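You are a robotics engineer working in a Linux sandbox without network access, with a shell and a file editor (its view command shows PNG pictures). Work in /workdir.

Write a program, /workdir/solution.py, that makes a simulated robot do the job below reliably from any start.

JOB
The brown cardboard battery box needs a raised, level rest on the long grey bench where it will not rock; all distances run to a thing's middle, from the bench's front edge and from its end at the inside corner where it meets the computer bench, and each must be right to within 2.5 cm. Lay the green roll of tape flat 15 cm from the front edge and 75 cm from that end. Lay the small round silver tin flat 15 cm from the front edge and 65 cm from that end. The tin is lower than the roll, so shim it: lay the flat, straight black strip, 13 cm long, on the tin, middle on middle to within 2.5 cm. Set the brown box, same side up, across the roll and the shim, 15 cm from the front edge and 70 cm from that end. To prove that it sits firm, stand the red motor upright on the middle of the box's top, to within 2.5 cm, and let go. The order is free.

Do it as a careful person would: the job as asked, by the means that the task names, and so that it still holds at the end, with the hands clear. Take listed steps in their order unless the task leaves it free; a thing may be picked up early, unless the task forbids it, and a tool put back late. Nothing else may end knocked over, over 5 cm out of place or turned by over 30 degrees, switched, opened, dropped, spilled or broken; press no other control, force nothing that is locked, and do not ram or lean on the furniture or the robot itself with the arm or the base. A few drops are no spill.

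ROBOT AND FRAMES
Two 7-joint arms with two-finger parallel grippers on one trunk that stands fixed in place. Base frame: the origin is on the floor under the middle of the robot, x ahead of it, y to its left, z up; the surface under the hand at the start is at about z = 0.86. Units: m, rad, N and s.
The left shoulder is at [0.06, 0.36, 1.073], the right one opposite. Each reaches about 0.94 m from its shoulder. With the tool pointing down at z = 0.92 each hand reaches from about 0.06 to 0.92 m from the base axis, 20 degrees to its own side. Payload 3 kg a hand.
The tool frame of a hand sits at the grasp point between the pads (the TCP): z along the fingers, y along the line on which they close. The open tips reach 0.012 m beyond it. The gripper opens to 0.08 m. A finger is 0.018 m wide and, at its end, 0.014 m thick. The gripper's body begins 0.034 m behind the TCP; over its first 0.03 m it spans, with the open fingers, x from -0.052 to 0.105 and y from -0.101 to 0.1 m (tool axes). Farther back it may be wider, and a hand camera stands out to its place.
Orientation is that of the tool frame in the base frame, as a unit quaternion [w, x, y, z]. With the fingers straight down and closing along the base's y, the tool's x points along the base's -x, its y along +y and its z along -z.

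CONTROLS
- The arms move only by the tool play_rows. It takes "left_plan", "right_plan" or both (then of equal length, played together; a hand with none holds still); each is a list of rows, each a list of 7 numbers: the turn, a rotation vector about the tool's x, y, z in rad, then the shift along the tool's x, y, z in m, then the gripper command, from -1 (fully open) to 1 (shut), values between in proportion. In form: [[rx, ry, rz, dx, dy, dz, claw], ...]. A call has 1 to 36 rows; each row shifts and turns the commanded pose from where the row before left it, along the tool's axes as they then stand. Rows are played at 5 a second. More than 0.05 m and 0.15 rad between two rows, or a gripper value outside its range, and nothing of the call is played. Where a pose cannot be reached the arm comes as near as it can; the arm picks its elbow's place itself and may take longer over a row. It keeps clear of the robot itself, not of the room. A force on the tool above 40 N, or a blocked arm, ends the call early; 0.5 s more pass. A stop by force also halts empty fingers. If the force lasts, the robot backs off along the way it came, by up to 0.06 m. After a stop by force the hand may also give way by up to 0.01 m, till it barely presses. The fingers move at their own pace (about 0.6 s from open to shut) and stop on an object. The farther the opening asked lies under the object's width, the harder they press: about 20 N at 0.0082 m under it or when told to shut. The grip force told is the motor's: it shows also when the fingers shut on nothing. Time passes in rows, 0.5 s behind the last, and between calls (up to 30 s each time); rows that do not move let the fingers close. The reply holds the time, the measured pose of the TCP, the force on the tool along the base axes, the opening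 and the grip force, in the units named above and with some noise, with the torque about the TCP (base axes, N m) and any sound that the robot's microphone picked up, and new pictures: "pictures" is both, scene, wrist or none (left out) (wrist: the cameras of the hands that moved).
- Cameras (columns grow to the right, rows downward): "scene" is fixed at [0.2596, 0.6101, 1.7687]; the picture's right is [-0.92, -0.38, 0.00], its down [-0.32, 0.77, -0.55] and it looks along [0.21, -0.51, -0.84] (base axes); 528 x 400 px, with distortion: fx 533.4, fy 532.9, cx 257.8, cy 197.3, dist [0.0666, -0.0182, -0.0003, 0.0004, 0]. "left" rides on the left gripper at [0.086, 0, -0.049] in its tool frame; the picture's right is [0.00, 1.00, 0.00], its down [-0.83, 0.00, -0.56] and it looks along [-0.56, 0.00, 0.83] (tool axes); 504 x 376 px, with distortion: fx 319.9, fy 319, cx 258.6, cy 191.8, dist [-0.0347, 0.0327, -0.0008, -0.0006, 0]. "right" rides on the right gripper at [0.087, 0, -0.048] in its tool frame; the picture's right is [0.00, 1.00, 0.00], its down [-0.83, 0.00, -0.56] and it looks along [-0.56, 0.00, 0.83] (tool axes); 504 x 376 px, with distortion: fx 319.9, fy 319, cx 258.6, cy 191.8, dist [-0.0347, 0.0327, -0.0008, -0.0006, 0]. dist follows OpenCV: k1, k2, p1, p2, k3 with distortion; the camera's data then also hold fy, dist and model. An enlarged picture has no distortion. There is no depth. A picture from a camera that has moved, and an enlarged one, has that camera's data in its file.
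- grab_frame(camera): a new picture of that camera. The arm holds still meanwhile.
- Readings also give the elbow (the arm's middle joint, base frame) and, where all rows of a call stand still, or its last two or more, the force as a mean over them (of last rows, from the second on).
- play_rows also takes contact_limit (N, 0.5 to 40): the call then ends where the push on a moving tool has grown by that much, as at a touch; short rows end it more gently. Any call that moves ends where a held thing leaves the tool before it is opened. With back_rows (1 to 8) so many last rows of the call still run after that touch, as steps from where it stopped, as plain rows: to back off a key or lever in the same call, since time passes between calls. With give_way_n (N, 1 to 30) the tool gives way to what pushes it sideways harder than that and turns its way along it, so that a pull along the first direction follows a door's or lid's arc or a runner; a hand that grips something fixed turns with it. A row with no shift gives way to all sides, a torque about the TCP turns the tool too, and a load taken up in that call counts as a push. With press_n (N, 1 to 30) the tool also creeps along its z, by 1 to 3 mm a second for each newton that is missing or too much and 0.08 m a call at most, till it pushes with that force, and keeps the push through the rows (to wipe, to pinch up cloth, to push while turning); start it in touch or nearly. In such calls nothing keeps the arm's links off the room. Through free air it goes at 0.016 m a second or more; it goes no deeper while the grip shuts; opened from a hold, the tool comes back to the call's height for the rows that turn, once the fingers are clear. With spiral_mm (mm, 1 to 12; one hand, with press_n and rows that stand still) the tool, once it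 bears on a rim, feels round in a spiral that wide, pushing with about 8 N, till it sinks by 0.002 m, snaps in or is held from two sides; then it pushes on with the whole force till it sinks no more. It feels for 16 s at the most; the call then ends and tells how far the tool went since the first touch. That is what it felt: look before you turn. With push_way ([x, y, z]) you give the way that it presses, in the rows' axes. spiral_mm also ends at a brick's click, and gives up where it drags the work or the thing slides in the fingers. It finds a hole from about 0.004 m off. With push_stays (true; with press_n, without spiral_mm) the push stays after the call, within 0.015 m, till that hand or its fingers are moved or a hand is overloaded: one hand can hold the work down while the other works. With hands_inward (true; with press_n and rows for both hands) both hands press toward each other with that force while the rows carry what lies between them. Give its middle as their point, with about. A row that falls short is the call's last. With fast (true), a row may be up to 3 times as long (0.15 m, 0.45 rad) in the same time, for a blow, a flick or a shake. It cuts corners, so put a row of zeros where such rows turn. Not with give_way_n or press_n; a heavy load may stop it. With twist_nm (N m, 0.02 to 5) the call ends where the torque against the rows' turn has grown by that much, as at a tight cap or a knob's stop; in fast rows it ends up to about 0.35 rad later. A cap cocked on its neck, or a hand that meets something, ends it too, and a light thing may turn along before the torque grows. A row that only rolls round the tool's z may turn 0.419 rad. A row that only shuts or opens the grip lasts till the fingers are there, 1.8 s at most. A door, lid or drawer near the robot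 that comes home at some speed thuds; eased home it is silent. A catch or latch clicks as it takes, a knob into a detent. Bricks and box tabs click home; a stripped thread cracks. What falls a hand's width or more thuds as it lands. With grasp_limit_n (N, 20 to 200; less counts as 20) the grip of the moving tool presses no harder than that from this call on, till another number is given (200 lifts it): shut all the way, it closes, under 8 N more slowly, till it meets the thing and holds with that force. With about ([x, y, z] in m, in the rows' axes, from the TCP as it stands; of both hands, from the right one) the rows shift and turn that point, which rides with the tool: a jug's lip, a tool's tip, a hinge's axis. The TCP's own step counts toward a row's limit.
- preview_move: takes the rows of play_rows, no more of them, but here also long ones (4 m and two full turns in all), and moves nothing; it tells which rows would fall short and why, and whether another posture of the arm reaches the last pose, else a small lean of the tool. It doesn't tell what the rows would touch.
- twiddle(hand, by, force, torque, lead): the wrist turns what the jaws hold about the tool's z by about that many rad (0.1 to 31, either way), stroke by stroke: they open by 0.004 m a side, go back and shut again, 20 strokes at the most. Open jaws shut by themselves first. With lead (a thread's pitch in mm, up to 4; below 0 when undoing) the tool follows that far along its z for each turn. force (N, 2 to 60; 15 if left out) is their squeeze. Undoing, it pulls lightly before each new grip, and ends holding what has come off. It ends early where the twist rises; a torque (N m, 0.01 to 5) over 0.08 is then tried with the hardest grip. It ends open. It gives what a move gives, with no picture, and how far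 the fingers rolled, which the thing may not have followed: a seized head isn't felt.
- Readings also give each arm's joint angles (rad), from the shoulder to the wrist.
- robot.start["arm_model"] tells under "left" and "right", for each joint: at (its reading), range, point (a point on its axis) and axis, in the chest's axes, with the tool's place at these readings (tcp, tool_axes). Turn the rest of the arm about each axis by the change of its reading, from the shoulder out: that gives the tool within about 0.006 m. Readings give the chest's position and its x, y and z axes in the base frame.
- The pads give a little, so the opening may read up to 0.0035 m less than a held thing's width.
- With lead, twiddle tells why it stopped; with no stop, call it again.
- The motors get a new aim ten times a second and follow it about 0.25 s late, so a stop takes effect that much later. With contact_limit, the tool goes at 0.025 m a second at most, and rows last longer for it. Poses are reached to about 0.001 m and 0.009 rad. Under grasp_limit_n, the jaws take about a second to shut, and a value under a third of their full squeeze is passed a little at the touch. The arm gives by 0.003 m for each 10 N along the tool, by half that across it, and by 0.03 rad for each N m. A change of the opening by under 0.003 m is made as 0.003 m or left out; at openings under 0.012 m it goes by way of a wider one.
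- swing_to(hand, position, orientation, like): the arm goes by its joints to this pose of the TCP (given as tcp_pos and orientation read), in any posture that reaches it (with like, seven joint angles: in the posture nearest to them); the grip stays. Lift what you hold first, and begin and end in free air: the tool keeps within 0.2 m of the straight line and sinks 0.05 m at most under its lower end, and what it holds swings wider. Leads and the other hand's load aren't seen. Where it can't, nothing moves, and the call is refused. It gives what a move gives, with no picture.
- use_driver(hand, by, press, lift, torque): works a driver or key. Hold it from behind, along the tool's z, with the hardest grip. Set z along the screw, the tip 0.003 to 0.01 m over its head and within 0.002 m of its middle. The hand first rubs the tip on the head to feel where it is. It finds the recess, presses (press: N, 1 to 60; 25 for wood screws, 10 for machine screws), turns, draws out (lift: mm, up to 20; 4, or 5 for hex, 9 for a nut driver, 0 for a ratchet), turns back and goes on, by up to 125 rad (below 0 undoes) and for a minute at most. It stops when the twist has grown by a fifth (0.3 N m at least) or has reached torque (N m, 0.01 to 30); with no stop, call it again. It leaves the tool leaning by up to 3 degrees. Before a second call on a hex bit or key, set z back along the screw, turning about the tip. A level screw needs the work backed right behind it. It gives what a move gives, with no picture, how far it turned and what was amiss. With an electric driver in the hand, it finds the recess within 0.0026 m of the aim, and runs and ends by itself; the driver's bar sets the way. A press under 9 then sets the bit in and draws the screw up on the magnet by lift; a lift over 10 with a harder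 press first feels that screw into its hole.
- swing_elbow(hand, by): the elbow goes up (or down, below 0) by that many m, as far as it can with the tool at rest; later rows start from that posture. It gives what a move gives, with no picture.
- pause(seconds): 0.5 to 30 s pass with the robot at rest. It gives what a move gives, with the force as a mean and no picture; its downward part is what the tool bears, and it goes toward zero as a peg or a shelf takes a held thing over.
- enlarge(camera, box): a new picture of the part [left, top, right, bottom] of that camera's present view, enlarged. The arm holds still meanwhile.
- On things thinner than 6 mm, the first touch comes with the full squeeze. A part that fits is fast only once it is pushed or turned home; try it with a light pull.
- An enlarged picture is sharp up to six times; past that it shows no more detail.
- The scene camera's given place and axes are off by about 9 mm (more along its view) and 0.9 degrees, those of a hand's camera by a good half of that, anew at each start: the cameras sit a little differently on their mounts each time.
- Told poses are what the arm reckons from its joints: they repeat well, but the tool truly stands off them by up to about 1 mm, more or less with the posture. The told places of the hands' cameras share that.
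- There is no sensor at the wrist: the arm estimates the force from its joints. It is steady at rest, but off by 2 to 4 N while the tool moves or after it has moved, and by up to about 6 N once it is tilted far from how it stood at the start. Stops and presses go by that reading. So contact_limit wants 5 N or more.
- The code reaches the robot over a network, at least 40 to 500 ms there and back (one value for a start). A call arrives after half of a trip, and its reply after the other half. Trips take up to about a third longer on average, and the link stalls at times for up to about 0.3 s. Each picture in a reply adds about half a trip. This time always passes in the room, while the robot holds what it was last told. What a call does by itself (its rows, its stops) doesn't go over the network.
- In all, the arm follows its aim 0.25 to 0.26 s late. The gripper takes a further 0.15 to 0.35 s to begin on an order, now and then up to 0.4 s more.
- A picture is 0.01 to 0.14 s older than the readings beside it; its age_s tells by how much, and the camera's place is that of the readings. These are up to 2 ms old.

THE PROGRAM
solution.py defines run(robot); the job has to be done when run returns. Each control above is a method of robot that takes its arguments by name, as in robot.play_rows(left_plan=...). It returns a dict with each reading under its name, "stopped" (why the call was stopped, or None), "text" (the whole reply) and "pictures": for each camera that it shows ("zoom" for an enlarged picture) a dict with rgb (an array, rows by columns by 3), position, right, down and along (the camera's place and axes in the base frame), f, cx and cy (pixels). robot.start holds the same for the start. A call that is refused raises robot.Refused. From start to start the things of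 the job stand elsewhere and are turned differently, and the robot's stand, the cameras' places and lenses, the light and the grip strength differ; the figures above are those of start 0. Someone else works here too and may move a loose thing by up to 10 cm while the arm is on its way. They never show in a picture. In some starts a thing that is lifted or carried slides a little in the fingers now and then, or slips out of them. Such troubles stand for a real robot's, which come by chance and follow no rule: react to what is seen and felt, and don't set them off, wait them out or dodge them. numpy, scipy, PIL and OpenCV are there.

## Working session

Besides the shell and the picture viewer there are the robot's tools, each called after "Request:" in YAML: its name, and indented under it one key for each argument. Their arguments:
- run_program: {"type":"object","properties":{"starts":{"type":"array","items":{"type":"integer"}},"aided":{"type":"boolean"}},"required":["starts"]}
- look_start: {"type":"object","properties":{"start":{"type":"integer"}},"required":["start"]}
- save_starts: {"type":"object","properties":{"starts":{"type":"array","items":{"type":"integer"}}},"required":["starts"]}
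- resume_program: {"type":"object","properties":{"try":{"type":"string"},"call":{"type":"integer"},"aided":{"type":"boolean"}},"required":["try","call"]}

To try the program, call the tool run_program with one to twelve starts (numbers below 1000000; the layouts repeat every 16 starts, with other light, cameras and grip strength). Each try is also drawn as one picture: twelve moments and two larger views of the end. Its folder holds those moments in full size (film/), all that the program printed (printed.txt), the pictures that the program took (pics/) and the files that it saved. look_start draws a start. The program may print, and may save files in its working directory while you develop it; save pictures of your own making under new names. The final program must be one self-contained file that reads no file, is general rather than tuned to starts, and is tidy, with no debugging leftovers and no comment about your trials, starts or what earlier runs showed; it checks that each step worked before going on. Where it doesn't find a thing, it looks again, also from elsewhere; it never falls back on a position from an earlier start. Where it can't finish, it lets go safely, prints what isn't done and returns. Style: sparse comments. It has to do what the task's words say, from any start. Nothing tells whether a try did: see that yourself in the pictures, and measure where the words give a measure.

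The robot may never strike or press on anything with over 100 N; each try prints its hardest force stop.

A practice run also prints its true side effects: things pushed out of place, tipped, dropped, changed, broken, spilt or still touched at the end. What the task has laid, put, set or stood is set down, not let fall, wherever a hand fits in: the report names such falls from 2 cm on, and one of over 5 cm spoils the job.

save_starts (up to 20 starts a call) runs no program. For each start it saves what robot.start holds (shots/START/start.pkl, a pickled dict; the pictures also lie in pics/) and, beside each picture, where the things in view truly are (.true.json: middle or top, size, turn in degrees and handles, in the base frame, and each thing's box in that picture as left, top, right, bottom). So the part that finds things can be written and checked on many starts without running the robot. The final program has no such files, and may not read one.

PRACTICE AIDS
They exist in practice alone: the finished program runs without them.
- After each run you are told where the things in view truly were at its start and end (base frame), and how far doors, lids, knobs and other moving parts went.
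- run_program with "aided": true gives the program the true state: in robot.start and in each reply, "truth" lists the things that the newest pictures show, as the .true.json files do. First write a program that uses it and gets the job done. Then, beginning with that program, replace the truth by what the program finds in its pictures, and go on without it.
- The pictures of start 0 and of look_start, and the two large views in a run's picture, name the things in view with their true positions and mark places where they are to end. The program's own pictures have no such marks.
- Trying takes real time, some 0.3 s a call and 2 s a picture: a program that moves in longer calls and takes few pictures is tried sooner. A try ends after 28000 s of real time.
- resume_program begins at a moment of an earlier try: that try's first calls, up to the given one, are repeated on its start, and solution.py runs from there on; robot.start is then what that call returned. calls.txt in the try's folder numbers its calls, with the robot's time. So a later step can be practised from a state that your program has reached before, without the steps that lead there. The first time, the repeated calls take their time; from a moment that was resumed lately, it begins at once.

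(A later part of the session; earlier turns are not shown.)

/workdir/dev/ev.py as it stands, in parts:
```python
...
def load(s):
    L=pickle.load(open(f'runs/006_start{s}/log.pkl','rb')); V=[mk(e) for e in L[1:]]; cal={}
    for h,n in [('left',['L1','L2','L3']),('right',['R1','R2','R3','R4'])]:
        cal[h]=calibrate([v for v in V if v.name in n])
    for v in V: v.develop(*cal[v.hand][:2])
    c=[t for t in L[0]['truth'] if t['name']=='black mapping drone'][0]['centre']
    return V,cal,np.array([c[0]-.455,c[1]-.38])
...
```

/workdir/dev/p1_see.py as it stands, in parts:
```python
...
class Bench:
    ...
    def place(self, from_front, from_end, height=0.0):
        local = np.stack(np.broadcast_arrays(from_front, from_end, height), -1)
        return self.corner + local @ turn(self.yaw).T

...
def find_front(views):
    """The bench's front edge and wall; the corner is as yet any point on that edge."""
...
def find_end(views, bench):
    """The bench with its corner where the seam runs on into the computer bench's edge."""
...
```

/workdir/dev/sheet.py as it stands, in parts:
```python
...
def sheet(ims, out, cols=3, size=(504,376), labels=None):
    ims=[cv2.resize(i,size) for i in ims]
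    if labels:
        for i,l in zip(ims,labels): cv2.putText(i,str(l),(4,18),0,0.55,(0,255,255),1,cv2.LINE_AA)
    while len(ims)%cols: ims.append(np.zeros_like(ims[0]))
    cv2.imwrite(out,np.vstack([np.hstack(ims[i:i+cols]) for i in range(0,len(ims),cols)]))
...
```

```bash
cd /workdir && ls -la . dev runs && cat dev/p1_see.py
```

```text
.:
total 12604
drwxr-xr-x  7 agent agent    4096 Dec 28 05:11 .
drwxr-xr-x 22 root  root     4096 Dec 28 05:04 ..
drwxr-xr-x  2 agent agent    4096 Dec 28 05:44 dev
-rw-r--r--  1 agent agent     997 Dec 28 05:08 ov.py
-rw-r--r--  1 agent agent 3786825 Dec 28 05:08 ov_left.png
-rw-r--r--  1 agent agent 3829122 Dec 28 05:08 ov_right.png
-rw-r--r--  1 agent agent 4026727 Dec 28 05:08 ov_scene.png
drwxr-xr-x  2 agent agent    4096 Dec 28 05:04 pics
drwxr-xr-x 14 agent agent    4096 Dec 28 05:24 runs
drwxr-xr-x 18 agent agent    4096 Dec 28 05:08 shots
-rw-r--r--  1 agent agent    7534 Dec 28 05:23 solution.py
drwxr-xr-x  3 agent agent    4096 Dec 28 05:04 start0
-rw-r--r--  1 agent agent     480 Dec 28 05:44 t.py
-rw-r--r--  1 agent agent 1208871 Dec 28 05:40 v.png

dev:
total 64
drwxr-xr-x 2 agent agent  4096 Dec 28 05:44 .
drwxr-xr-x 7 agent agent  4096 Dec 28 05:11 ..
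-rw-r--r-- 1 agent agent  7534 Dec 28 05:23 aided.py
-rw-r--r-- 1 agent agent  2769 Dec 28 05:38 ba.py
-rw-r--r-- 1 agent agent  1624 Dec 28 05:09 base.py
-rw-r--r-- 1 agent agent  1188 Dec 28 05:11 cam.py
-rw-r--r-- 1 agent agent   987 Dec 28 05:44 ev.py
-rw-r--r-- 1 agent agent  2433 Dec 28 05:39 fing.py
-rw-r--r-- 1 agent agent 20587 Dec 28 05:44 p1_see.py
-rw-r--r-- 1 agent agent   620 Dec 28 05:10 sheet.py

runs:
total 56
drwxr-xr-x 14 agent agent 4096 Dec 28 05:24 .
drwxr-xr-x  7 agent agent 4096 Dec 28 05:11 ..
drwxr-xr-x  3 agent agent 4096 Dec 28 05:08 002_start1
drwxr-xr-x  4 agent agent 4096 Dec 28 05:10 003_start0
drwxr-xr-x  4 agent agent 4096 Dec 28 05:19 004_start0
drwxr-xr-x  4 agent agent 4096 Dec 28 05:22 005_start0
drwxr-xr-x  4 agent agent 4096 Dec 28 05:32 006_start0
drwxr-xr-x  4 agent agent 4096 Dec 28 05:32 006_start1
drwxr-xr-x  4 agent agent 4096 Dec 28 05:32 006_start12
drwxr-xr-x  4 agent agent 4096 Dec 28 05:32 006_start13
drwxr-xr-x  4 agent agent 4096 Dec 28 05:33 006_start14
drwxr-xr-x  4 agent agent 4096 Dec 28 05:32 006_start4
drwxr-xr-x  4 agent agent 4096 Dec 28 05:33 006_start5
drwxr-xr-x  4 agent agent 4096 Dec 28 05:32 006_start7
"""Build a level rest from a tape roll and a shimmed tin, set the battery box on it
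and stand the motor on the box. Lengths are in m, angles in degrees."""
import itertools
from dataclasses import dataclass, replace

import cv2
import numpy as np
from scipy import ndimage
from scipy.optimize import least_squares
from scipy.spatial.transform import Rotation

BENCH_Z = 0.86
SIZE = {'tape': (0.062, 0.062, 0.019), 'tin': (0.051, 0.051, 0.014),
        'strip': (0.130, 0.030, 0.005), 'box': (0.150, 0.075, 0.060),
        'motor': (0.047, 0.047, 0.039)}
ROUND = ('tape', 'tin', 'motor')
MOTOR_BELL = (0.006, 0.028)
STRIP_EDGE = np.array([(0.065, 0.009), (0.046, 0.015), (0.029, 0.009), (-0.065, 0.008)])
UP = np.array([0.0, 0.0, 1.0])


def turn(yaw, pitch=0.0, roll=0.0):
    return Rotation.from_euler('ZYX', [yaw, pitch, roll], degrees=True).as_matrix()


def wrap(angle, around=0.0, period=360.0):
    return (angle - around + period / 2) % period - period / 2 + around


def gap(a, b):
    return float(np.hypot(a[0] - b[0], a[1] - b[1]))


def disc(radius):
    size = 2 * int(radius) + 1
    return cv2.getStructuringElement(cv2.MORPH_ELLIPSE, (size, size))


def cylinder(radius, heights):
    a = np.linspace(0, 2 * np.pi, 32, endpoint=False)
    return np.vstack([np.c_[radius * np.cos(a), radius * np.sin(a), 0 * a + z] for z in heights])


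def cuboid(xs, ys, zs):
    return np.array(list(itertools.product(xs, ys, zs)))


@dataclass
class Thing:
    name: str
    foot: np.ndarray
    yaw: float = 0.0
    pitch: float = 0.0
    roll: float = 0.0
    score: float = 1.0

    @property
    def axes(self):
        return turn(self.yaw, self.pitch, self.roll)

    @property
    def middle(self):
        return self.foot + self.axes[:, 2] * SIZE[self.name][2] / 2

    @property
    def tilt(self):
        return np.degrees(np.arccos(min(self.axes[2, 2], 1.0)))

    def hull(self, margin=0.0):
        length, width, height = SIZE[self.name]
        if self.name in ROUND:
            local = cylinder(width / 2 + margin, (0, height))
        else:
            x, y = length / 2 + margin, width / 2 + margin
            local = cuboid((-x, x), (-y, y), (0, height))
        return self.foot + local @ self.axes.T

    def points(self):
        length, width, height = SIZE[self.name]
        local = cuboid(*(np.linspace(-s / 2, s / 2, int(s / 0.008) + 2) for s in (length, width)),
                       (0, height / 2, height))
        if self.name in ROUND:
            local = np.vstack([cylinder(width / k, (0, height / 2, height)) for k in (2, 4)])
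        return self.foot + local @ self.axes.T


# ---------------------------------------------------------------- cameras

class View:
    """A hand camera's picture, with the tool's pose and opening at that moment."""

    def __init__(self, picture, tcp, tool, opening):
        self.raw = picture['rgb']
        self.tcp, self.tool, self.opening = tcp, tool, opening
        self.told_at = np.array(picture['position'], float)
        axes = np.array([picture[k] for k in ('right', 'down', 'along')], float).T
        self.told_axes = Rotation.from_matrix(axes).as_matrix()
        self.matrix = np.array([[picture['f'], 0, picture['cx']],
                                [0, picture.get('fy', picture['f']), picture['cy']], [0, 0, 1]])
        self.dist = np.array(picture.get('dist', np.zeros(5)), float)
        self.mount(np.zeros(6))

    def mount(self, error):
        self.at = self.told_at + self.told_axes @ error[:3]
        self.axes = self.told_axes @ Rotation.from_rotvec(error[3:]).as_matrix()

    def develop(self, error, gains):
        self.mount(error)
        self.rgb = cv2.GaussianBlur(self.raw.astype(np.float32), (0, 0), 0.8) * gains
        self.clear = np.ones(self.raw.shape[:2], bool)
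        for side in (-1, 1):
            y = side * (self.opening / 2 + np.array([-0.002, 0.017, 0.005, 0.032]))
            x = (-0.012, 0.012)
            finger = np.vstack([cuboid(x, y[:2], (0.014, -0.01)), cuboid(x, y[2:], (-0.034,))])
            self.clear &= ~self.silhouette(self.tcp + finger @ self.tool.T)
        return self

    def project(self, points):
        q = (points - self.at) @ self.axes
        depth = np.maximum(q[..., 2], 1e-3)
        x, y = np.clip(q[..., 0] / depth, -3, 3), np.clip(q[..., 1] / depth, -3, 3)
        k1, k2, p1, p2, k3 = self.dist
        r = np.minimum(x * x + y * y, 1.5)
        u = x * k + 2 * p1 * x * y + p2 * (r + 2 * x * x)
        v = y * k + 2 * p2 * x * y + p1 * (r + 2 * y * y)
        return np.stack([u, v], -1) * self.matrix.diagonal()[:2] + self.matrix[:2, 2]

    def sights(self, pixels):
        flat = np.asarray(pixels, float).reshape(-1, 1, 2)
        xy = cv2.undistortPoints(flat, self.matrix, self.dist).reshape(-1, 2)
        return np.c_[xy, np.ones(len(xy))]

    def ground(self, pixels, z):
        rays = self.sights(pixels) @ self.axes.T
        return self.at + rays * ((z - self.at[2]) / np.minimum(rays[:, 2], -0.05))[:, None]

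    def silhouette(self, points):
        mask = np.zeros(self.raw.shape[:2], np.uint8)
        corners = cv2.convexHull(np.round(self.project(points) * 8).astype(np.int32))
        return cv2.fillConvexPoly(mask, corners, 1, shift=3) > 0

    def sample(self, points):
        """Colours at a 2-D array of points, and which of them are in plain view."""
        uv = self.project(points).astype(np.float32)
        seen = cv2.remap(self.clear.astype(np.float32), uv, None, cv2.INTER_LINEAR) > 0.99
        return cv2.remap(self.rgb, uv, None, cv2.INTER_LINEAR, None, cv2.BORDER_REPLICATE), seen

    def shows(self, points):
        return self.sample(points[None])[1].mean()


def pad_corners(grey):
    """Pixels at which the seam between each white finger and its black pad meets the tip."""
    grey = cv2.GaussianBlur(grey.astype(np.float32), (0, 0), 1.0)
    across, down = cv2.Sobel(grey, cv2.CV_32F, 1, 0), -cv2.Sobel(grey, cv2.CV_32F, 0, 1)
    height, width = grey.shape
    run, slant, slide = np.arange(6.0, 30.0), 0.58, np.arange(-4, 4.01, 0.25)

    def read(image, v, u):
        return ndimage.map_coordinates(image, np.broadcast_arrays(v, u), order=1)

    def crest(profiles):
        weight = np.maximum(profiles - profiles.max(1, keepdims=True) / 2, 0) + 1e-9
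        return weight @ slide / weight.sum(1)

    corners = []
    for side in (-1, 1):
        u, v = np.meshgrid(width / 2 + side * np.arange(125, 225), np.arange(height - 135, height - 28))
        u, v = u.reshape(-1, 1), v.reshape(-1, 1)
        seam = read(side * across, v + run, u + side * slant * run)
        tip = read(down, v, u - side * run[:18])
        best = np.argmax(np.maximum(np.percentile(seam, 25, axis=1), 0) *
                         np.sqrt(np.maximum(np.percentile(tip, 25, axis=1), 0)))
        u, v, t = u[best, 0], v[best, 0], run[:, None]
        us = u + side * slant * run + crest(read(side * across, v + t, u + side * slant * t + slide))
        v_tip = v + np.median(crest(read(down, v + slide, u - side * t[:18])))
        corners.append((np.polyval(np.polyfit(v + run, us, 1), v_tip), v_tip))
    return np.array(corners)


def match_features(views):
    """Pairs of sight lines that show the same spot: (first view, second view, sight, sight)."""
    sift, found, pairs = cv2.SIFT_create(900, contrastThreshold=0.015), [], []
    for view in views:
        grey = (255 * (view.raw.mean(2) / 255) ** 0.6).astype(np.uint8)
        mask = cv2.erode(view.clear.astype(np.uint8), disc(14))
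        spots, looks = sift.detectAndCompute(grey, mask)
        if len(spots) > 8:
            sights = view.sights(np.array([s.pt for s in spots]) - 0.25)
            found.append((sights, np.sqrt(looks / looks.sum(1, keepdims=True))))
        else:
            found.append(None)
    for i, j in itertools.combinations(range(len(views)), 2):
        if found[i] and found[j]:
            cost = np.sqrt(np.maximum(2 - 2 * found[i][1] @ found[j][1].T, 0))
            best, lowest = cost.argmin(1), np.sort(cost, axis=1)[:, :2]
            sure = (cost.argmin(0)[best] == np.arange(len(best))) & (lowest[:, 0] < 0.8 * lowest[:, 1])
            pairs += [(i, j, *found[i][0][k], *found[j][0][best[k]]) for k in np.flatnonzero(sure)]
    pairs = np.array(pairs).reshape(-1, 8)
    return pairs[:, 0].astype(int), pairs[:, 1].astype(int), pairs[:, 2:5], pairs[:, 5:]


def calibrate(views):
    """How a hand camera sits off its told mount, and its white balance."""
    median = np.median(np.vstack([v.raw[::4, ::4].reshape(-1, 3) for v in views]), axis=0)
    gains = (median.mean() / median).astype(np.float32)
    for view in views:
        view.develop(np.zeros(6), gains)
    first, second, sight1, sight2 = match_features(views)
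    corners = pad_corners(np.mean([v.raw.mean(2) for v in views], axis=0))
    spread = np.r_[[0.005] * 3, [0.006] * 3, [0.0004] * 3 * len(views)]

    def pad_miss():
        shown = [v.project(v.tcp + cuboid([0.007], np.array([-1, 1]) * (v.opening / 2 + 0.0105), [0.0103])
                           @ v.tool.T) for v in views]
        return (np.mean(shown, axis=0) - corners).ravel()

    def sight_miss(x):
        for view in views:
            view.mount(x[:6])
        axes = np.array([v.axes for v in views])
        at = np.array([v.at for v in views]) + x[6:].reshape(-1, 3)
        a = np.einsum('nij,nj->ni', axes[first], sight1)
        b = np.einsum('nij,nj->ni', axes[second], sight2)
        base = at[second] - at[first]
        scale = np.sqrt((np.cross(a, base) ** 2 + np.cross(b, base) ** 2).sum(1)) + 1e-9
        return views[0].matrix[0, 0] * (np.cross(a, b) * base).sum(1) / scale

    x = np.zeros(len(spread))
    for gate, noise in ((12, 4), (3, 1), (1.2, 0.5)):
        keep = abs(sight_miss(x)) < gate
        x = least_squares(lambda p: np.r_[sight_miss(p)[keep] / noise, pad_miss() / 0.7, p / spread],
                          x, loss='soft_l1', x_scale=spread).x
    for view in views:
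        view.develop(x[:6], gains)
    return x[:6], gains, abs(pad_miss()).max() < 2.5


# ---------------------------------------------------------------- the bench

@dataclass
class Bench:
    """The inside corner, the direction from the front edge to the wall, and the depth."""
    corner: np.ndarray
    yaw: float
    depth: float

    def place(self, from_front, from_end, height=0.0):
        local = np.stack(np.broadcast_arrays(from_front, from_end, height), -1)
        return self.corner + local @ turn(self.yaw).T

    def measure(self, points):
        return (points - self.corner) @ turn(self.yaw)


def edge_strength(view, points):
    """Step in log colour from row to row of a grid of points; NaN where unseen."""
    rgb, seen = view.sample(points)
    level = cv2.blur(np.log(rgb + 4), (5, 1))
    step = np.full(rgb.shape, np.nan)
    step[2:-2] = level[4:] - level[:-4]
    step[~ndimage.binary_erosion(seen, np.ones((5, 5)))] = np.nan
    return step


def row_quantile(values, share, least):
    count = np.isfinite(values).sum(1)
    picked = np.sort(values, axis=1)[np.arange(len(values)), (share * count).astype(int) % values.shape[1]]
    return np.where(count >= least, picked, np.nan)


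def agreed(profiles):
    """Edges in the bench's plane show at the same place in every view."""
    return np.nan_to_num(row_quantile(np.array(profiles).T, 0.3, 2))


def peak(places, profile):
    top = int(np.argmax(profile))
    near = slice(max(top - 4, 0), top + 5)
    weight = np.maximum(profile[near] - profile[top] / 2, 0) + 1e-9
    return float(weight @ places[near] / weight.sum()), float(profile[top])


def find_front(views):
    """The bench's front edge and wall; the corner is as yet any point on that edge."""
    xs, ys = np.arange(0.1, 1.0, 0.002), np.arange(-0.6, 0.6, 0.008)

    def profile(yaw):
        grid = Bench(BENCH_Z * UP, yaw, 0).place(xs[:, None], ys)
        return agreed([row_quantile(abs(edge_strength(v, grid)).max(2), 0.4, 25) for v in views])

    yaw = 0.0
    for step in (2.0, 0.4, 0.1):
        yaws = yaw + step * np.arange(-4, 5)
        yaw = yaws[np.argmax([profile(a)[xs < 0.5].max() for a in yaws])]
    edges = profile(yaw)
    front, strength = peak(xs, edges * (xs < 0.5))
    wall, wall_strength = peak(xs, edges * (xs > front + 0.3))
    if min(strength, wall_strength) < 0.06:
        return None
    return Bench(BENCH_Z * UP + front * turn(yaw)[:, 0], yaw, wall - front)


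def find_end(views, bench):
    """The bench with its corner where the seam runs on into the computer bench's edge."""
    ys = np.arange(-1.25, -0.45, 0.002)
    inner = bench.place(np.arange(0.01, 0.22, 0.003), ys[:, None])
    outer = bench.place(np.arange(-0.16, -0.01, 0.003), ys[:, None])
    seam = agreed([row_quantile(abs(edge_strength(v, inner).mean(2)), 0.3, 25) for v in views])
    edge = agreed([ndimage.maximum_filter1d(
        row_quantile(abs(edge_strength(v, outer)).max(2), 0.3, 15), 13) for v in views])
    end, strength = peak(ys, seam * np.minimum(edge / 0.3, 1))
    return replace(bench, corner=bench.place(0, end)) if strength > 0.05 else None


# ---------------------------------------------------------------- the things

def colour_mask(view, name):
    r, g, b = cv2.split(view.rgb)
    if name == 'tape':
        mask = g - np.maximum(r, b) > 0.14 * (g + 12)
    elif name == 'motor':
        mask = r - np.maximum(g, b) > 0.38 * (r + 12)
    else:
        mask = (g - b > 0.15 * (g + 12)) & (r > 1.06 * g) & (g > 0.56 * r)
    return (mask & view.clear).astype(np.uint8)


def blobs(view, name):
    """Patches of a thing's colour: (filled convex hull, free pixels of its rim), largest first."""
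    mask = cv2.morphologyEx(colour_mask(view, name), cv2.MORPH_OPEN, disc(1))
    mask = cv2.morphologyEx(mask, cv2.MORPH_CLOSE, disc(2))
    if name == 'motor':
        mask = cv2.morphologyEx(mask, cv2.MORPH_OPEN, disc(4))
    contours = cv2.findContours(mask, cv2.RETR_EXTERNAL, cv2.CHAIN_APPROX_NONE)[0]
    inside = ndimage.binary_erosion(view.clear, iterations=3)
    for contour in sorted(contours, key=cv2.contourArea, reverse=True)[:6]:
        hull = cv2.fillConvexPoly(np.zeros_like(mask), cv2.convexHull(contour), 1)
        u, v = contour[:, 0].T
        free = inside[v, u] & (cv2.erode(hull, disc(3))[v, u] == 0)
        if hull.sum() > 250 and free.sum() > 30:
            yield (hull > 0) & view.clear, contour[free, 0][::1 + free.sum() // 200].astype(float)


def coloured_shape(thing):
    if thing.name == 'motor':
        return thing.foot + cylinder(SIZE['motor'][0] / 2, MOTOR_BELL) @ thing.axes.T
    return thing.hull()


def rim_miss(view, rim, thing):
    """Signed distances, in pixels, of a rim from the outline that the thing would have."""
    shown = (coloured_shape(thing) - view.at) @ view.axes
    shown = shown[:, :2] / np.maximum(shown[:, 2:], 0.005)
    corners = shown[cv2.convexHull(shown.astype(np.float32), returnPoints=False).ravel()]
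    sides = np.roll(corners, -1, 0) - corners
    normals = sides[:, ::-1] * (1, -1) / (np.hypot(*sides.T)[:, None] + 1e-12)
    return view.matrix[0, 0] * (rim @ normals.T - (corners * normals).sum(1)).max(1) + 0.5


def fit_outline(sightings, start, spread):
    """Move a thing until its outline lies on the rims; spread is the leeway in x, y, z and turns."""
    spread = np.array(spread, float)
    rims = [(view, view.sights(rim)[:, :2]) for view, (_, rim) in sightings]

    def moved(x):
        d = x * spread
        return Thing(start.name, start.foot + d[:3], start.yaw + d[3], start.pitch + d[4], start.roll + d[5])

    def misses(x):
        return np.concatenate([rim_miss(v, rim, moved(x)) for v, rim in rims] + [3 * x])

    x = least_squares(misses, np.zeros(6), loss='soft_l1', f_scale=3, max_nfev=40).x
    thing = moved(least_squares(misses, x, loss='cauchy', max_nfev=30).x)
    view, (patch, _) = sightings[-1]
    drawn = view.silhouette(coloured_shape(thing)) & view.clear
    thing.score = (drawn & patch).sum() / max((drawn | patch).sum(), 1)
    return thing


def patch_middle(view, patch, z):
    return view.ground(np.argwhere(patch).mean(0)[::-1], z)[0]


def find_coloured(view, name, levels):
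    """Candidates for the tape or the motor, standing at one of the given heights."""
    for blob, z in itertools.product(blobs(view, name), levels):
        rise = SIZE[name][2] / 2
        start = Thing(name, patch_middle(view, blob[0], z + rise) - rise * UP)
        if 0.25 < blob[0].sum() / max(view.silhouette(coloured_shape(start)).sum(), 1) < 2:
            yield fit_outline([(view, blob)], start, (0.1, 0.1, 0, 0, 0, 0))


def find_box(view):
    """Candidates for the box, at whatever height its apparent size tells."""
    for blob in itertools.islice(blobs(view, 'box'), 2):
        area = blob[0].sum()
        if area < 1500:
            continue
        reach = view.matrix[0, 0] * np.sqrt(0.013 / area)
        ray = view.sights(np.argwhere(blob[0]).mean(0)[::-1])[0] @ view.axes.T
        foot = view.at + ray * reach - 0.045 * UP
        foot[2] = max(foot[2], BENCH_Z)
        for yaw in (0, 45, 90, 135):
            yield fit_outline([(view, blob)], Thing('box', foot, yaw), (0.2, 0.2, 0.2, 90, 0, 0))


def top_view(view, z, step):
    """The picture as seen from straight above on the plane at z: points, colours, seen."""
    height, width = view.clear.shape
    rim = view.ground([(0, 0), (width, 0), (0, height), (width, height)], z)[:, :2]
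    reach = 1.3 * (view.at[2] - z) + 0.1
    low = np.maximum(rim.min(0), view.at[:2] - reach)
    high = np.minimum(rim.max(0), view.at[:2] + reach)
    x, y = np.meshgrid(*(np.arange(a, b, step) for a, b in zip(low, high)), indexing='ij')
    points = np.stack([x, y, 0 * x + z], -1)
    return (points, *view.sample(points))


def find_tin(view, z, step=0.001):
    """Candidates for the tin: a grey disc whose rim is edged all round."""
    radius, height = SIZE['tin'][0] / 2 / step, SIZE['tin'][2]
    points, rgb, seen = top_view(view, z + height, step)
    level = cv2.GaussianBlur(np.log(rgb.mean(2) + 4), (0, 0), 0.8)
    slope = (cv2.Sobel(level, cv2.CV_32F, 1, 0) + 1j * cv2.Sobel(level, cv2.CV_32F, 0, 1)) / 8
    edge = slope ** 2 / (abs(slope) ** 2 + 0.02 ** 2) * seen
    offsets = np.arange(-32, 33)
    spoke = offsets + 1j * offsets[:, None] + 1e-9
    ring = np.exp(-((abs(spoke) - radius + 0.7) / 1.8) ** 2)
    ring = ring / ring.sum() * (spoke / abs(spoke)) ** 2
    score = cv2.filter2D(edge.real, -1, ring.real) + cv2.filter2D(edge.imag, -1, ring.imag)
    tinted = (np.ptp(rgb, axis=2) > 0.25 * (rgb.max(2) + 12)).astype(np.float32)
    score *= seen & (cv2.blur(tinted, (37, 37)) < 0.15)
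    tops = np.argwhere((score == ndimage.maximum_filter(score, 31)) & (score > 0.25))
    for i, j in tops:
        yield Thing('tin', points[i, j] - height * UP, score=float(score[i, j]))


def find_strip(view, z, step=0.001):
    """Candidates for the strip: a black patch of its shape. The yaw points to its wide head."""
    length, _, height = SIZE['strip']
    points, rgb, seen = top_view(view, z + height, step)
    level = rgb.max(2)
    around = cv2.morphologyEx(cv2.blur(level, (5, 5)), cv2.MORPH_CLOSE, np.ones((61, 61)))
    shade = np.where(seen & (np.ptp(rgb, axis=2) < 0.25 * (level + 12)), level / (around + 1), 1)
    outline = np.vstack([STRIP_EDGE, STRIP_EDGE[::-1] * (1, -1)])
    for limit in (0.65, 0.55, 0.45):
        dark = cv2.morphologyEx((shade < limit).astype(np.uint8), cv2.MORPH_OPEN, disc(4))
        for contour in cv2.findContours(dark, cv2.RETR_EXTERNAL, cv2.CHAIN_APPROX_SIMPLE)[0]:
            if not 0.0015 < cv2.contourArea(contour) * step ** 2 < 0.0042:
                continue
            xy = points[cv2.drawContours(np.zeros_like(dark), [contour], 0, 1, -1) > 0][:, :2]
            along = np.linalg.eigh(np.cov(xy.T))[1][:, 1]
            reach = (xy - xy.mean(0)) @ along
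            if abs(np.ptp(reach) - length) > 0.016:
                continue
            middle = xy.mean(0) + along * (reach.max() + reach.min()) / 2
            for way in (along, -along):
                local = (xy - middle) @ np.array([way, way[::-1] * (-1, 1)]).T
                half = np.interp(-local[:, 0], -STRIP_EDGE[:, 0], STRIP_EDGE[:, 1])
                shared = ((abs(local[:, 1]) <= half) & (abs(local[:, 0]) <= length / 2)).sum()
                both = len(xy) + cv2.contourArea(outline.astype(np.float32)) / step ** 2 - shared
                yield Thing('strip', np.r_[middle, z], np.degrees(np.arctan2(way[1], way[0])),
                            score=shared / both)
```

```bash
cd /workdir && cat dev/ev.py && cat t.py && cat dev/aided.py && cat dev/sheet.py
```

```text
import sys,pickle,time; sys.path.insert(0,'dev')
from p1_see import *
NAMES={'tape':'insulating tape','tin':'solder paste tin','strip':'frame arm','box':'battery box','motor':'brushless motor'}
def mk(e):
    h=[k for k in e['pictures'] if k!='scene'][0]; st=e['state']; q=st[h+'_orientation']
    v=View(e['pictures'][h],np.array(st[h+'_tcp_pos']),Rotation.from_quat([q[1],q[2],q[3],q[0]]).as_matrix(),st[h+'_grip_width']); v.hand=h; v.name=e['name']
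    v.truth={k:t for k,n in NAMES.items() for t in (e['truth'] or []) if t['name']==n}
    return v
def load(s):
    L=pickle.load(open(f'runs/006_start{s}/log.pkl','rb')); V=[mk(e) for e in L[1:]]; cal={}
    for h,n in [('left',['L1','L2','L3']),('right',['R1','R2','R3','R4'])]:
        cal[h]=calibrate([v for v in V if v.name in n])
    for v in V: v.develop(*cal[v.hand][:2])
    c=[t for t in L[0]['truth'] if t['name']=='black mapping drone'][0]['centre']
    return V,cal,np.array([c[0]-.455,c[1]-.38])
S=[0,1,4,5,7,12,13,14]
import sys; sys.path.insert(0,'dev')
from ev import *
D={}
for s in S:
    t=time.time(); V,cal,o=load(s); D[s]=(V,cal,o); t1=time.time()
    b=find_front(V[:7]); t2=time.time(); e=find_end(V[3:5],b)
    print(s,[((c[0][:3]*1000).round(1),np.degrees(c[0][3:]).round(2),c[2]) for c in cal.values()])
    print('    yaw %.1f depth %.3f'%(b.yaw,b.depth),'goal err',((e.place(.15,.7)[:2]-o-[.35,-.13])*1000).round(1),'t %.1f %.1f'%(t1-t,t2-t1))
pickle.dump(D,open('/tmp/D.pkl','wb'))
import pickle
import numpy as np
import cv2
from scipy.spatial.transform import Rotation as Rot

DOWN = np.diag([-1.0, 1.0, -1.0])
CAM = np.array([0.086, 0, -0.049])
d = np.radians

def tool(yaw=0.0, pitch=0.0):
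    return Rot.from_euler('z', d(yaw)).as_matrix() @ Rot.from_euler('y', d(pitch)).as_matrix() @ DOWN

class Lost(Exception): pass

class Rig:
    def __init__(s, robot):
        s.r = robot; s.last = robot.start; s.grip = {'left': -1.0, 'right': -1.0}; s.log = []; s.T = {}; s.ang = {'left': (0, 0), 'right': (0, 0)}; s.held = None; s.w = 0
        s.note(robot.start, 'start')
    def note(s, r, name):
        for t in r.get('truth', []):
            if 'centre' in t:
                o = s.T.get(t['name'])
                if o and np.linalg.norm(np.subtract(o['centre'], t['centre'])) > 0.004 and t['name'] != s.held: print('MOVED', t['name'], o['centre'], t['centre'], o.get('yaw'), t.get('yaw'), t.get('tilt'), 'seen at', name)
                s.T[t['name']] = t
        if r.get('pictures'):
            s.log.append(dict(name=name, pictures=r['pictures'], truth=r.get('truth'), state={k: v for k, v in s.last.items() if k not in ('pictures', 'truth', 'text')}))
    def pose(s, h):
        q = s.last[h + '_orientation']
        return np.array(s.last[h + '_tcp_pos']), Rot.from_quat([q[1], q[2], q[3], q[0]]).as_matrix()
    def move(s, h, p, yaw, pitch=0, step=0.04, **kw):
        p = np.array(p, float)
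        p0, R0 = s.pose(h); y0, t0 = s.ang[h]
        n = int(max(1, np.ceil(np.linalg.norm(p - p0) / step), np.ceil(np.hypot(yaw - y0, pitch - t0) / 7)))
        rows = []; R = R0
        for i in range(1, n + 1):
            R1 = tool(y0 + (yaw - y0) * i / n, t0 + (pitch - t0) * i / n)
            rows.append([float(v) for v in [*Rot.from_matrix(R.T @ R1).as_rotvec(), *(R.T @ (p - p0) / n), s.grip[h]]]); R = R1
        for i in range(0, len(rows), 36):
            s.last = s.r.play_rows(**{h + '_plan': rows[i:i + 36]}, **kw)
            if s.last['stopped']: break
        p2, R2 = s.pose(h)
        y = np.degrees(np.arctan2(-R2[0, 1], R2[1, 1])); y = wrap(y, yaw, 360)
        s.ang[h] = (y, np.degrees(np.arcsin(-(np.cos(d(y)) * R2[0, 2] + np.sin(d(y)) * R2[1, 2]))))
        if np.linalg.norm(p2 - p) > 0.006 or (s.last['stopped'] and not kw):
            print(h[0], p.round(3), 'err', ((p2 - p) * 1000).round(1), s.last['stopped'], 'F', s.last[h + '_force'], 'w', s.last[h + '_grip_width'])
        if s.w and s.last[h + '_grip_width'] < s.w - 0.006 or s.w and s.last['stopped'] and not kw: raise Lost()
        return s.last
    def jaws(s, h, w):
        s.grip[h] = float(np.clip(1 - w / 0.04, -1, 1))
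        s.last = s.r.play_rows(**{h + '_plan': [[0] * 6 + [s.grip[h]]] * 3})
    def snap(s, c, name):
        r = s.r.grab_frame(camera=c); s.note(r, name); return r
    def look(s, h, cam, yaw, pitch, name):
        s.move(h, np.array(cam) - tool(yaw, pitch) @ CAM, yaw, pitch)
        s.snap(h, name)

def wrap(a, mid, period=180):
    return (a - mid + period / 2) % period - period / 2 + mid

def job(g):
    T = g.T
    g.look('left', [0.42, 0.46, 1.38], -60, 20, 'L1')
    g.look('left', [0.36, 0.14, 1.36], 50, 20, 'L2')
    g.look('left', [0.46, 0.36, 1.38], 0, 34, 'L3')
    g.look('right', [0.38, -0.45, 1.38], -80, 10, 'R1')
    g.look('right', [0.28, -0.60, 1.38], -25, 30, 'R2')
    g.look('right', [0.36, -0.30, 1.36], 60, 15, 'R3')
    g.look('right', [0.42, -0.10, 1.36], 0, 34, 'R4')
    c = T['black mapping drone']['centre']; ox, oy = c[0] - 0.455, c[1] - 0.38
    gx, gy = 0.35 + ox, -0.13 + oy
    def pp(h, name, yawf, zg, to, yaw2, zto, w, wopen, zc):
        for k in range(4):
            t = T[name]; c = np.array(t['centre']); yaw = yawf(t); u = np.array([np.cos(d(yaw)), np.sin(d(yaw)), 0])
            foot, ztop = t['foot_top_z']
            g.move(h, [*g.pose(h)[0][:2], max(g.pose(h)[0][2], ztop + 0.15)], *g.ang[h])
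            g.look(h, np.array([c[0], c[1], ztop + 0.27]) - 0.06 * u, yaw, 20, name + ' near')
            if np.linalg.norm(c - T[name]['centre']) > 0.004: continue
            off = 0
            if name == 'brushless motor': c[:2] -= 0.0075 * np.array([np.cos(d(t['yaw'])), np.sin(d(t['yaw']))])
            if name == 'frame arm': off = -0.023; c += off * u
            if w < 0.08: g.jaws(h, w)
            g.move(h, [c[0], c[1], ztop + 0.16], yaw)
            g.move(h, [c[0], c[1], ztop + 0.035], yaw, contact_limit=7)
            g.snap(h, name + ' hover')
            if np.linalg.norm(np.array(t['centre']) - T[name]['centre']) > 0.004: continue
            g.move(h, [c[0], c[1], foot + zg], yaw, step=0.004, contact_limit=6)
            g.jaws(h, 0)
            w0 = g.last[h + '_grip_width']
            if w0 < 0.008:
                print('MISSED', name); g.jaws(h, 0.08); continue
            g.held = name; g.w = w0
            u2 = np.array([np.cos(d(yaw2)), np.sin(d(yaw2)), 0]); P = np.array([*to, 0]) + off * u2
            try:
                z = max(zc, foot + 0.02) + zg
                g.move(h, [c[0], c[1], z], yaw, step=0.015)
                g.snap(h, name + ' lifted')
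                rel0 = g.pose(h)[1].T @ (T[name]['centre'] - g.pose(h)[0])
                if name == 'battery box' and c[1] > gy + 0.15:
                    g.move(h, [c[0], gy + 0.12, z], yaw, step=0.025)
                g.move(h, [P[0], P[1], z], yaw2, step=0.025)
                g.move(h, [P[0], P[1], zto + zg + 0.012], yaw2, step=0.02)
                g.snap(h, name + ' over')
                rel1 = g.pose(h)[1].T @ (T[name]['centre'] - g.pose(h)[0])
                if np.linalg.norm(rel1 - rel0) > 0.002 or T[name]['tilt'] > 1: print('SLID', name, rel0.round(3), rel1.round(3), 'tilt', T[name]['tilt'], 'w', w0, g.last[h + '_grip_width'], g.last[h + '_gripper_force'])
                g.move(h, [P[0], P[1], zto + zg - 0.004], yaw2, step=0.002, contact_limit=6)
            except Lost:
                g.w = 0; print('LOST', name, g.pose(h)[0], g.last['time_s']); g.snap(h, name + ' lost'); g.jaws(h, 0.08)
                p = g.pose(h)[0]; g.move(h, p + [0, 0, 0.12], *g.ang[h]); g.snap(h, name + ' lost2'); print('   now', T[name]['centre'], T[name]['yaw'], T[name]['tilt']); g.held = None
                if T[name]['tilt'] > 20: return
                continue
            g.w = 0
            g.jaws(h, wopen)
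            g.move(h, [P[0], P[1], zto + zg + 0.06], yaw2, step=0.015)
            g.grip[h] = -1
            g.look(h, np.array([*to, zto + 0.30]) - 0.06 * u2, yaw2, 20, name + ' placed'); g.held = None
            if np.linalg.norm(np.subtract(T[name]['centre'][:2], to)) > 0.009 or T[name]['tilt'] > 1: print('OFF', name, T[name]['centre'], to, T[name]['tilt'])
            return
    pp('right', 'insulating tape', lambda t: 0, 0.016, [gx, gy + 0.05], 0, 0.86, 0.08, 0.08, 0.885)
    pp('right', 'solder paste tin', lambda t: 0, 0.015, [gx, gy - 0.05], 0, 0.86, 0.08, 0.07, 0.885)
    pp('right', 'frame arm', lambda t: wrap(t['yaw'], 60), 0.0125, [gx, gy - 0.05], 0, 0.874, 0.045, 0.035, 0.895)
    g.look('right', [0.35, -0.45, 1.36], 20, 30, 'R5')
    pp('left', 'battery box', lambda t: wrap(t['yaw'], -20), 0.04, [gx, gy], -90, 0.879, 0.08, 0.08, 1.02)
    g.look('left', [0.40, 0.36, 1.38], 0, 34, 'L4')
    pp('right', 'brushless motor', lambda t: wrap(t['yaw'], 0), 0.022, [gx, gy], 0, 0.939, 0.08, 0.07, 0.955)
    g.look('right', [gx + 0.05, gy - 0.25, 1.22], 100, 0, 'R6')

def run(robot):
    g = Rig(robot)
    try:
        job(g)
    finally:
        pickle.dump(g.log, open('log.pkl', 'wb'))
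import sys, cv2, numpy as np, glob
def sheet(ims, out, cols=3, size=(504,376), labels=None):
    ims=[cv2.resize(i,size) for i in ims]
    if labels:
        for i,l in zip(ims,labels): cv2.putText(i,str(l),(4,18),0,0.55,(0,255,255),1,cv2.LINE_AA)
    while len(ims)%cols: ims.append(np.zeros_like(ims[0]))
    cv2.imwrite(out,np.vstack([np.hstack(ims[i:i+cols]) for i in range(0,len(ims),cols)]))
if __name__=='__main__':
    out=sys.argv[1]; cols=int(sys.argv[2]); fs=sys.argv[3:]
    sheet([cv2.imread(f) for f in fs],out,cols,labels=[f.split('/')[-3][:14]+' '+f.split('/')[-1] if f.count('/')>1 else f for f in fs])
```

```bash
cd /workdir && cat > t.py <<'EOF'
import sys; sys.path.insert(0,'dev')
from ev import *
from sheet import sheet
D={}
for s in S:
    t=time.time(); V,cal,o=load(s); D[s]=(V,cal,o); t1=time.time()
    b=find_front(V[:7]); t2=time.time(); e=find_end(V[3:5],b)
    print(s,[((c[0][:3]*1000).round(1),np.degrees(c[0][3:]).round(2),c[2]) for c in cal.values()])
    print('    yaw %.1f depth %.3f'%(b.yaw,b.depth),'goal err',e and ((e.place(.15,.7)[:2]-o-[.35,-.13])*1000).round(1),'t %.1f %.1f'%(t1-t,t2-t1),o)
pickle.dump(D,open('/tmp/D.pkl','wb'))
V=D[5][0]
sheet([v.raw[...,::-1].copy() for v in V[:9]],'v.png',3,labels=[v.name for v in V[:9]])
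EOF
python t.py
```

```text
0 [(array([-0.7, -2.8,  7.3]), array([-0.36,  0.22,  0.84]), np.True_), (array([1.8, 7.9, 3.2]), array([0.18, 0.62, 0.15]), np.True_)]
    yaw -0.3 depth 0.502 goal err [-2.1  3.1] t 0.9 2.6 [0. 0.]
1 [(array([ 3. ,  0.4, -0.3]), array([-0.08,  0.53, -0.12]), np.True_), (array([1. , 0.2, 0.6]), array([0.28, 0.2 , 0.4 ]), np.True_)]
    yaw -0.1 depth 0.501 goal err [-0.3  1.7] t 0.9 2.5 [ 0.1  -0.05]
4 [(array([-6.1,  4.4,  3.7]), array([-0.11, -0.13,  0.22]), np.True_), (array([-1.4,  1.7, 10.4]), array([0.11, 0.48, 0.45]), np.True_)]
    yaw -0.3 depth 0.502 goal err [-1.6  1. ] t 1.0 2.5 [0.   0.05]
5 [(array([ 4.3, -3.9, -6.1]), array([-0.02, -0.05,  0.35]), np.True_), (array([ 0.7,  8.8, -1.9]), array([ 0.29,  0.31, -1.21]), np.True_)]
    yaw -0.5 depth 0.500 goal err None t 1.1 2.7 [ 0.1 -0.1]
7 [(array([ 3.8, -2.8,  5.2]), array([-0.19,  0.34, -0.05]), np.True_), (array([-0.6, -1.1,  6.9]), array([-0.08, -0.33, -0.54]), np.True_)]
    yaw -0.1 depth 0.503 goal err [-1.4  4. ] t 1.0 2.6 [ 0.  -0.1]Traceback (most recent call last):
  File "/workdir/t.py", line 7, in <module>
    b=find_front(V[:7]); t2=time.time(); e=find_end(V[3:5],b)
                                           ~~~~~~~~^^^^^^^^^^
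  File "/workdir/dev/p1_see.py", line 308, in find_end
    inner = bench.place(np.arange(0.01, 0.22, 0.003), ys[:, None])
            ^^^^^^^^^^^
AttributeError: 'NoneType' object has no attribute 'place'
```

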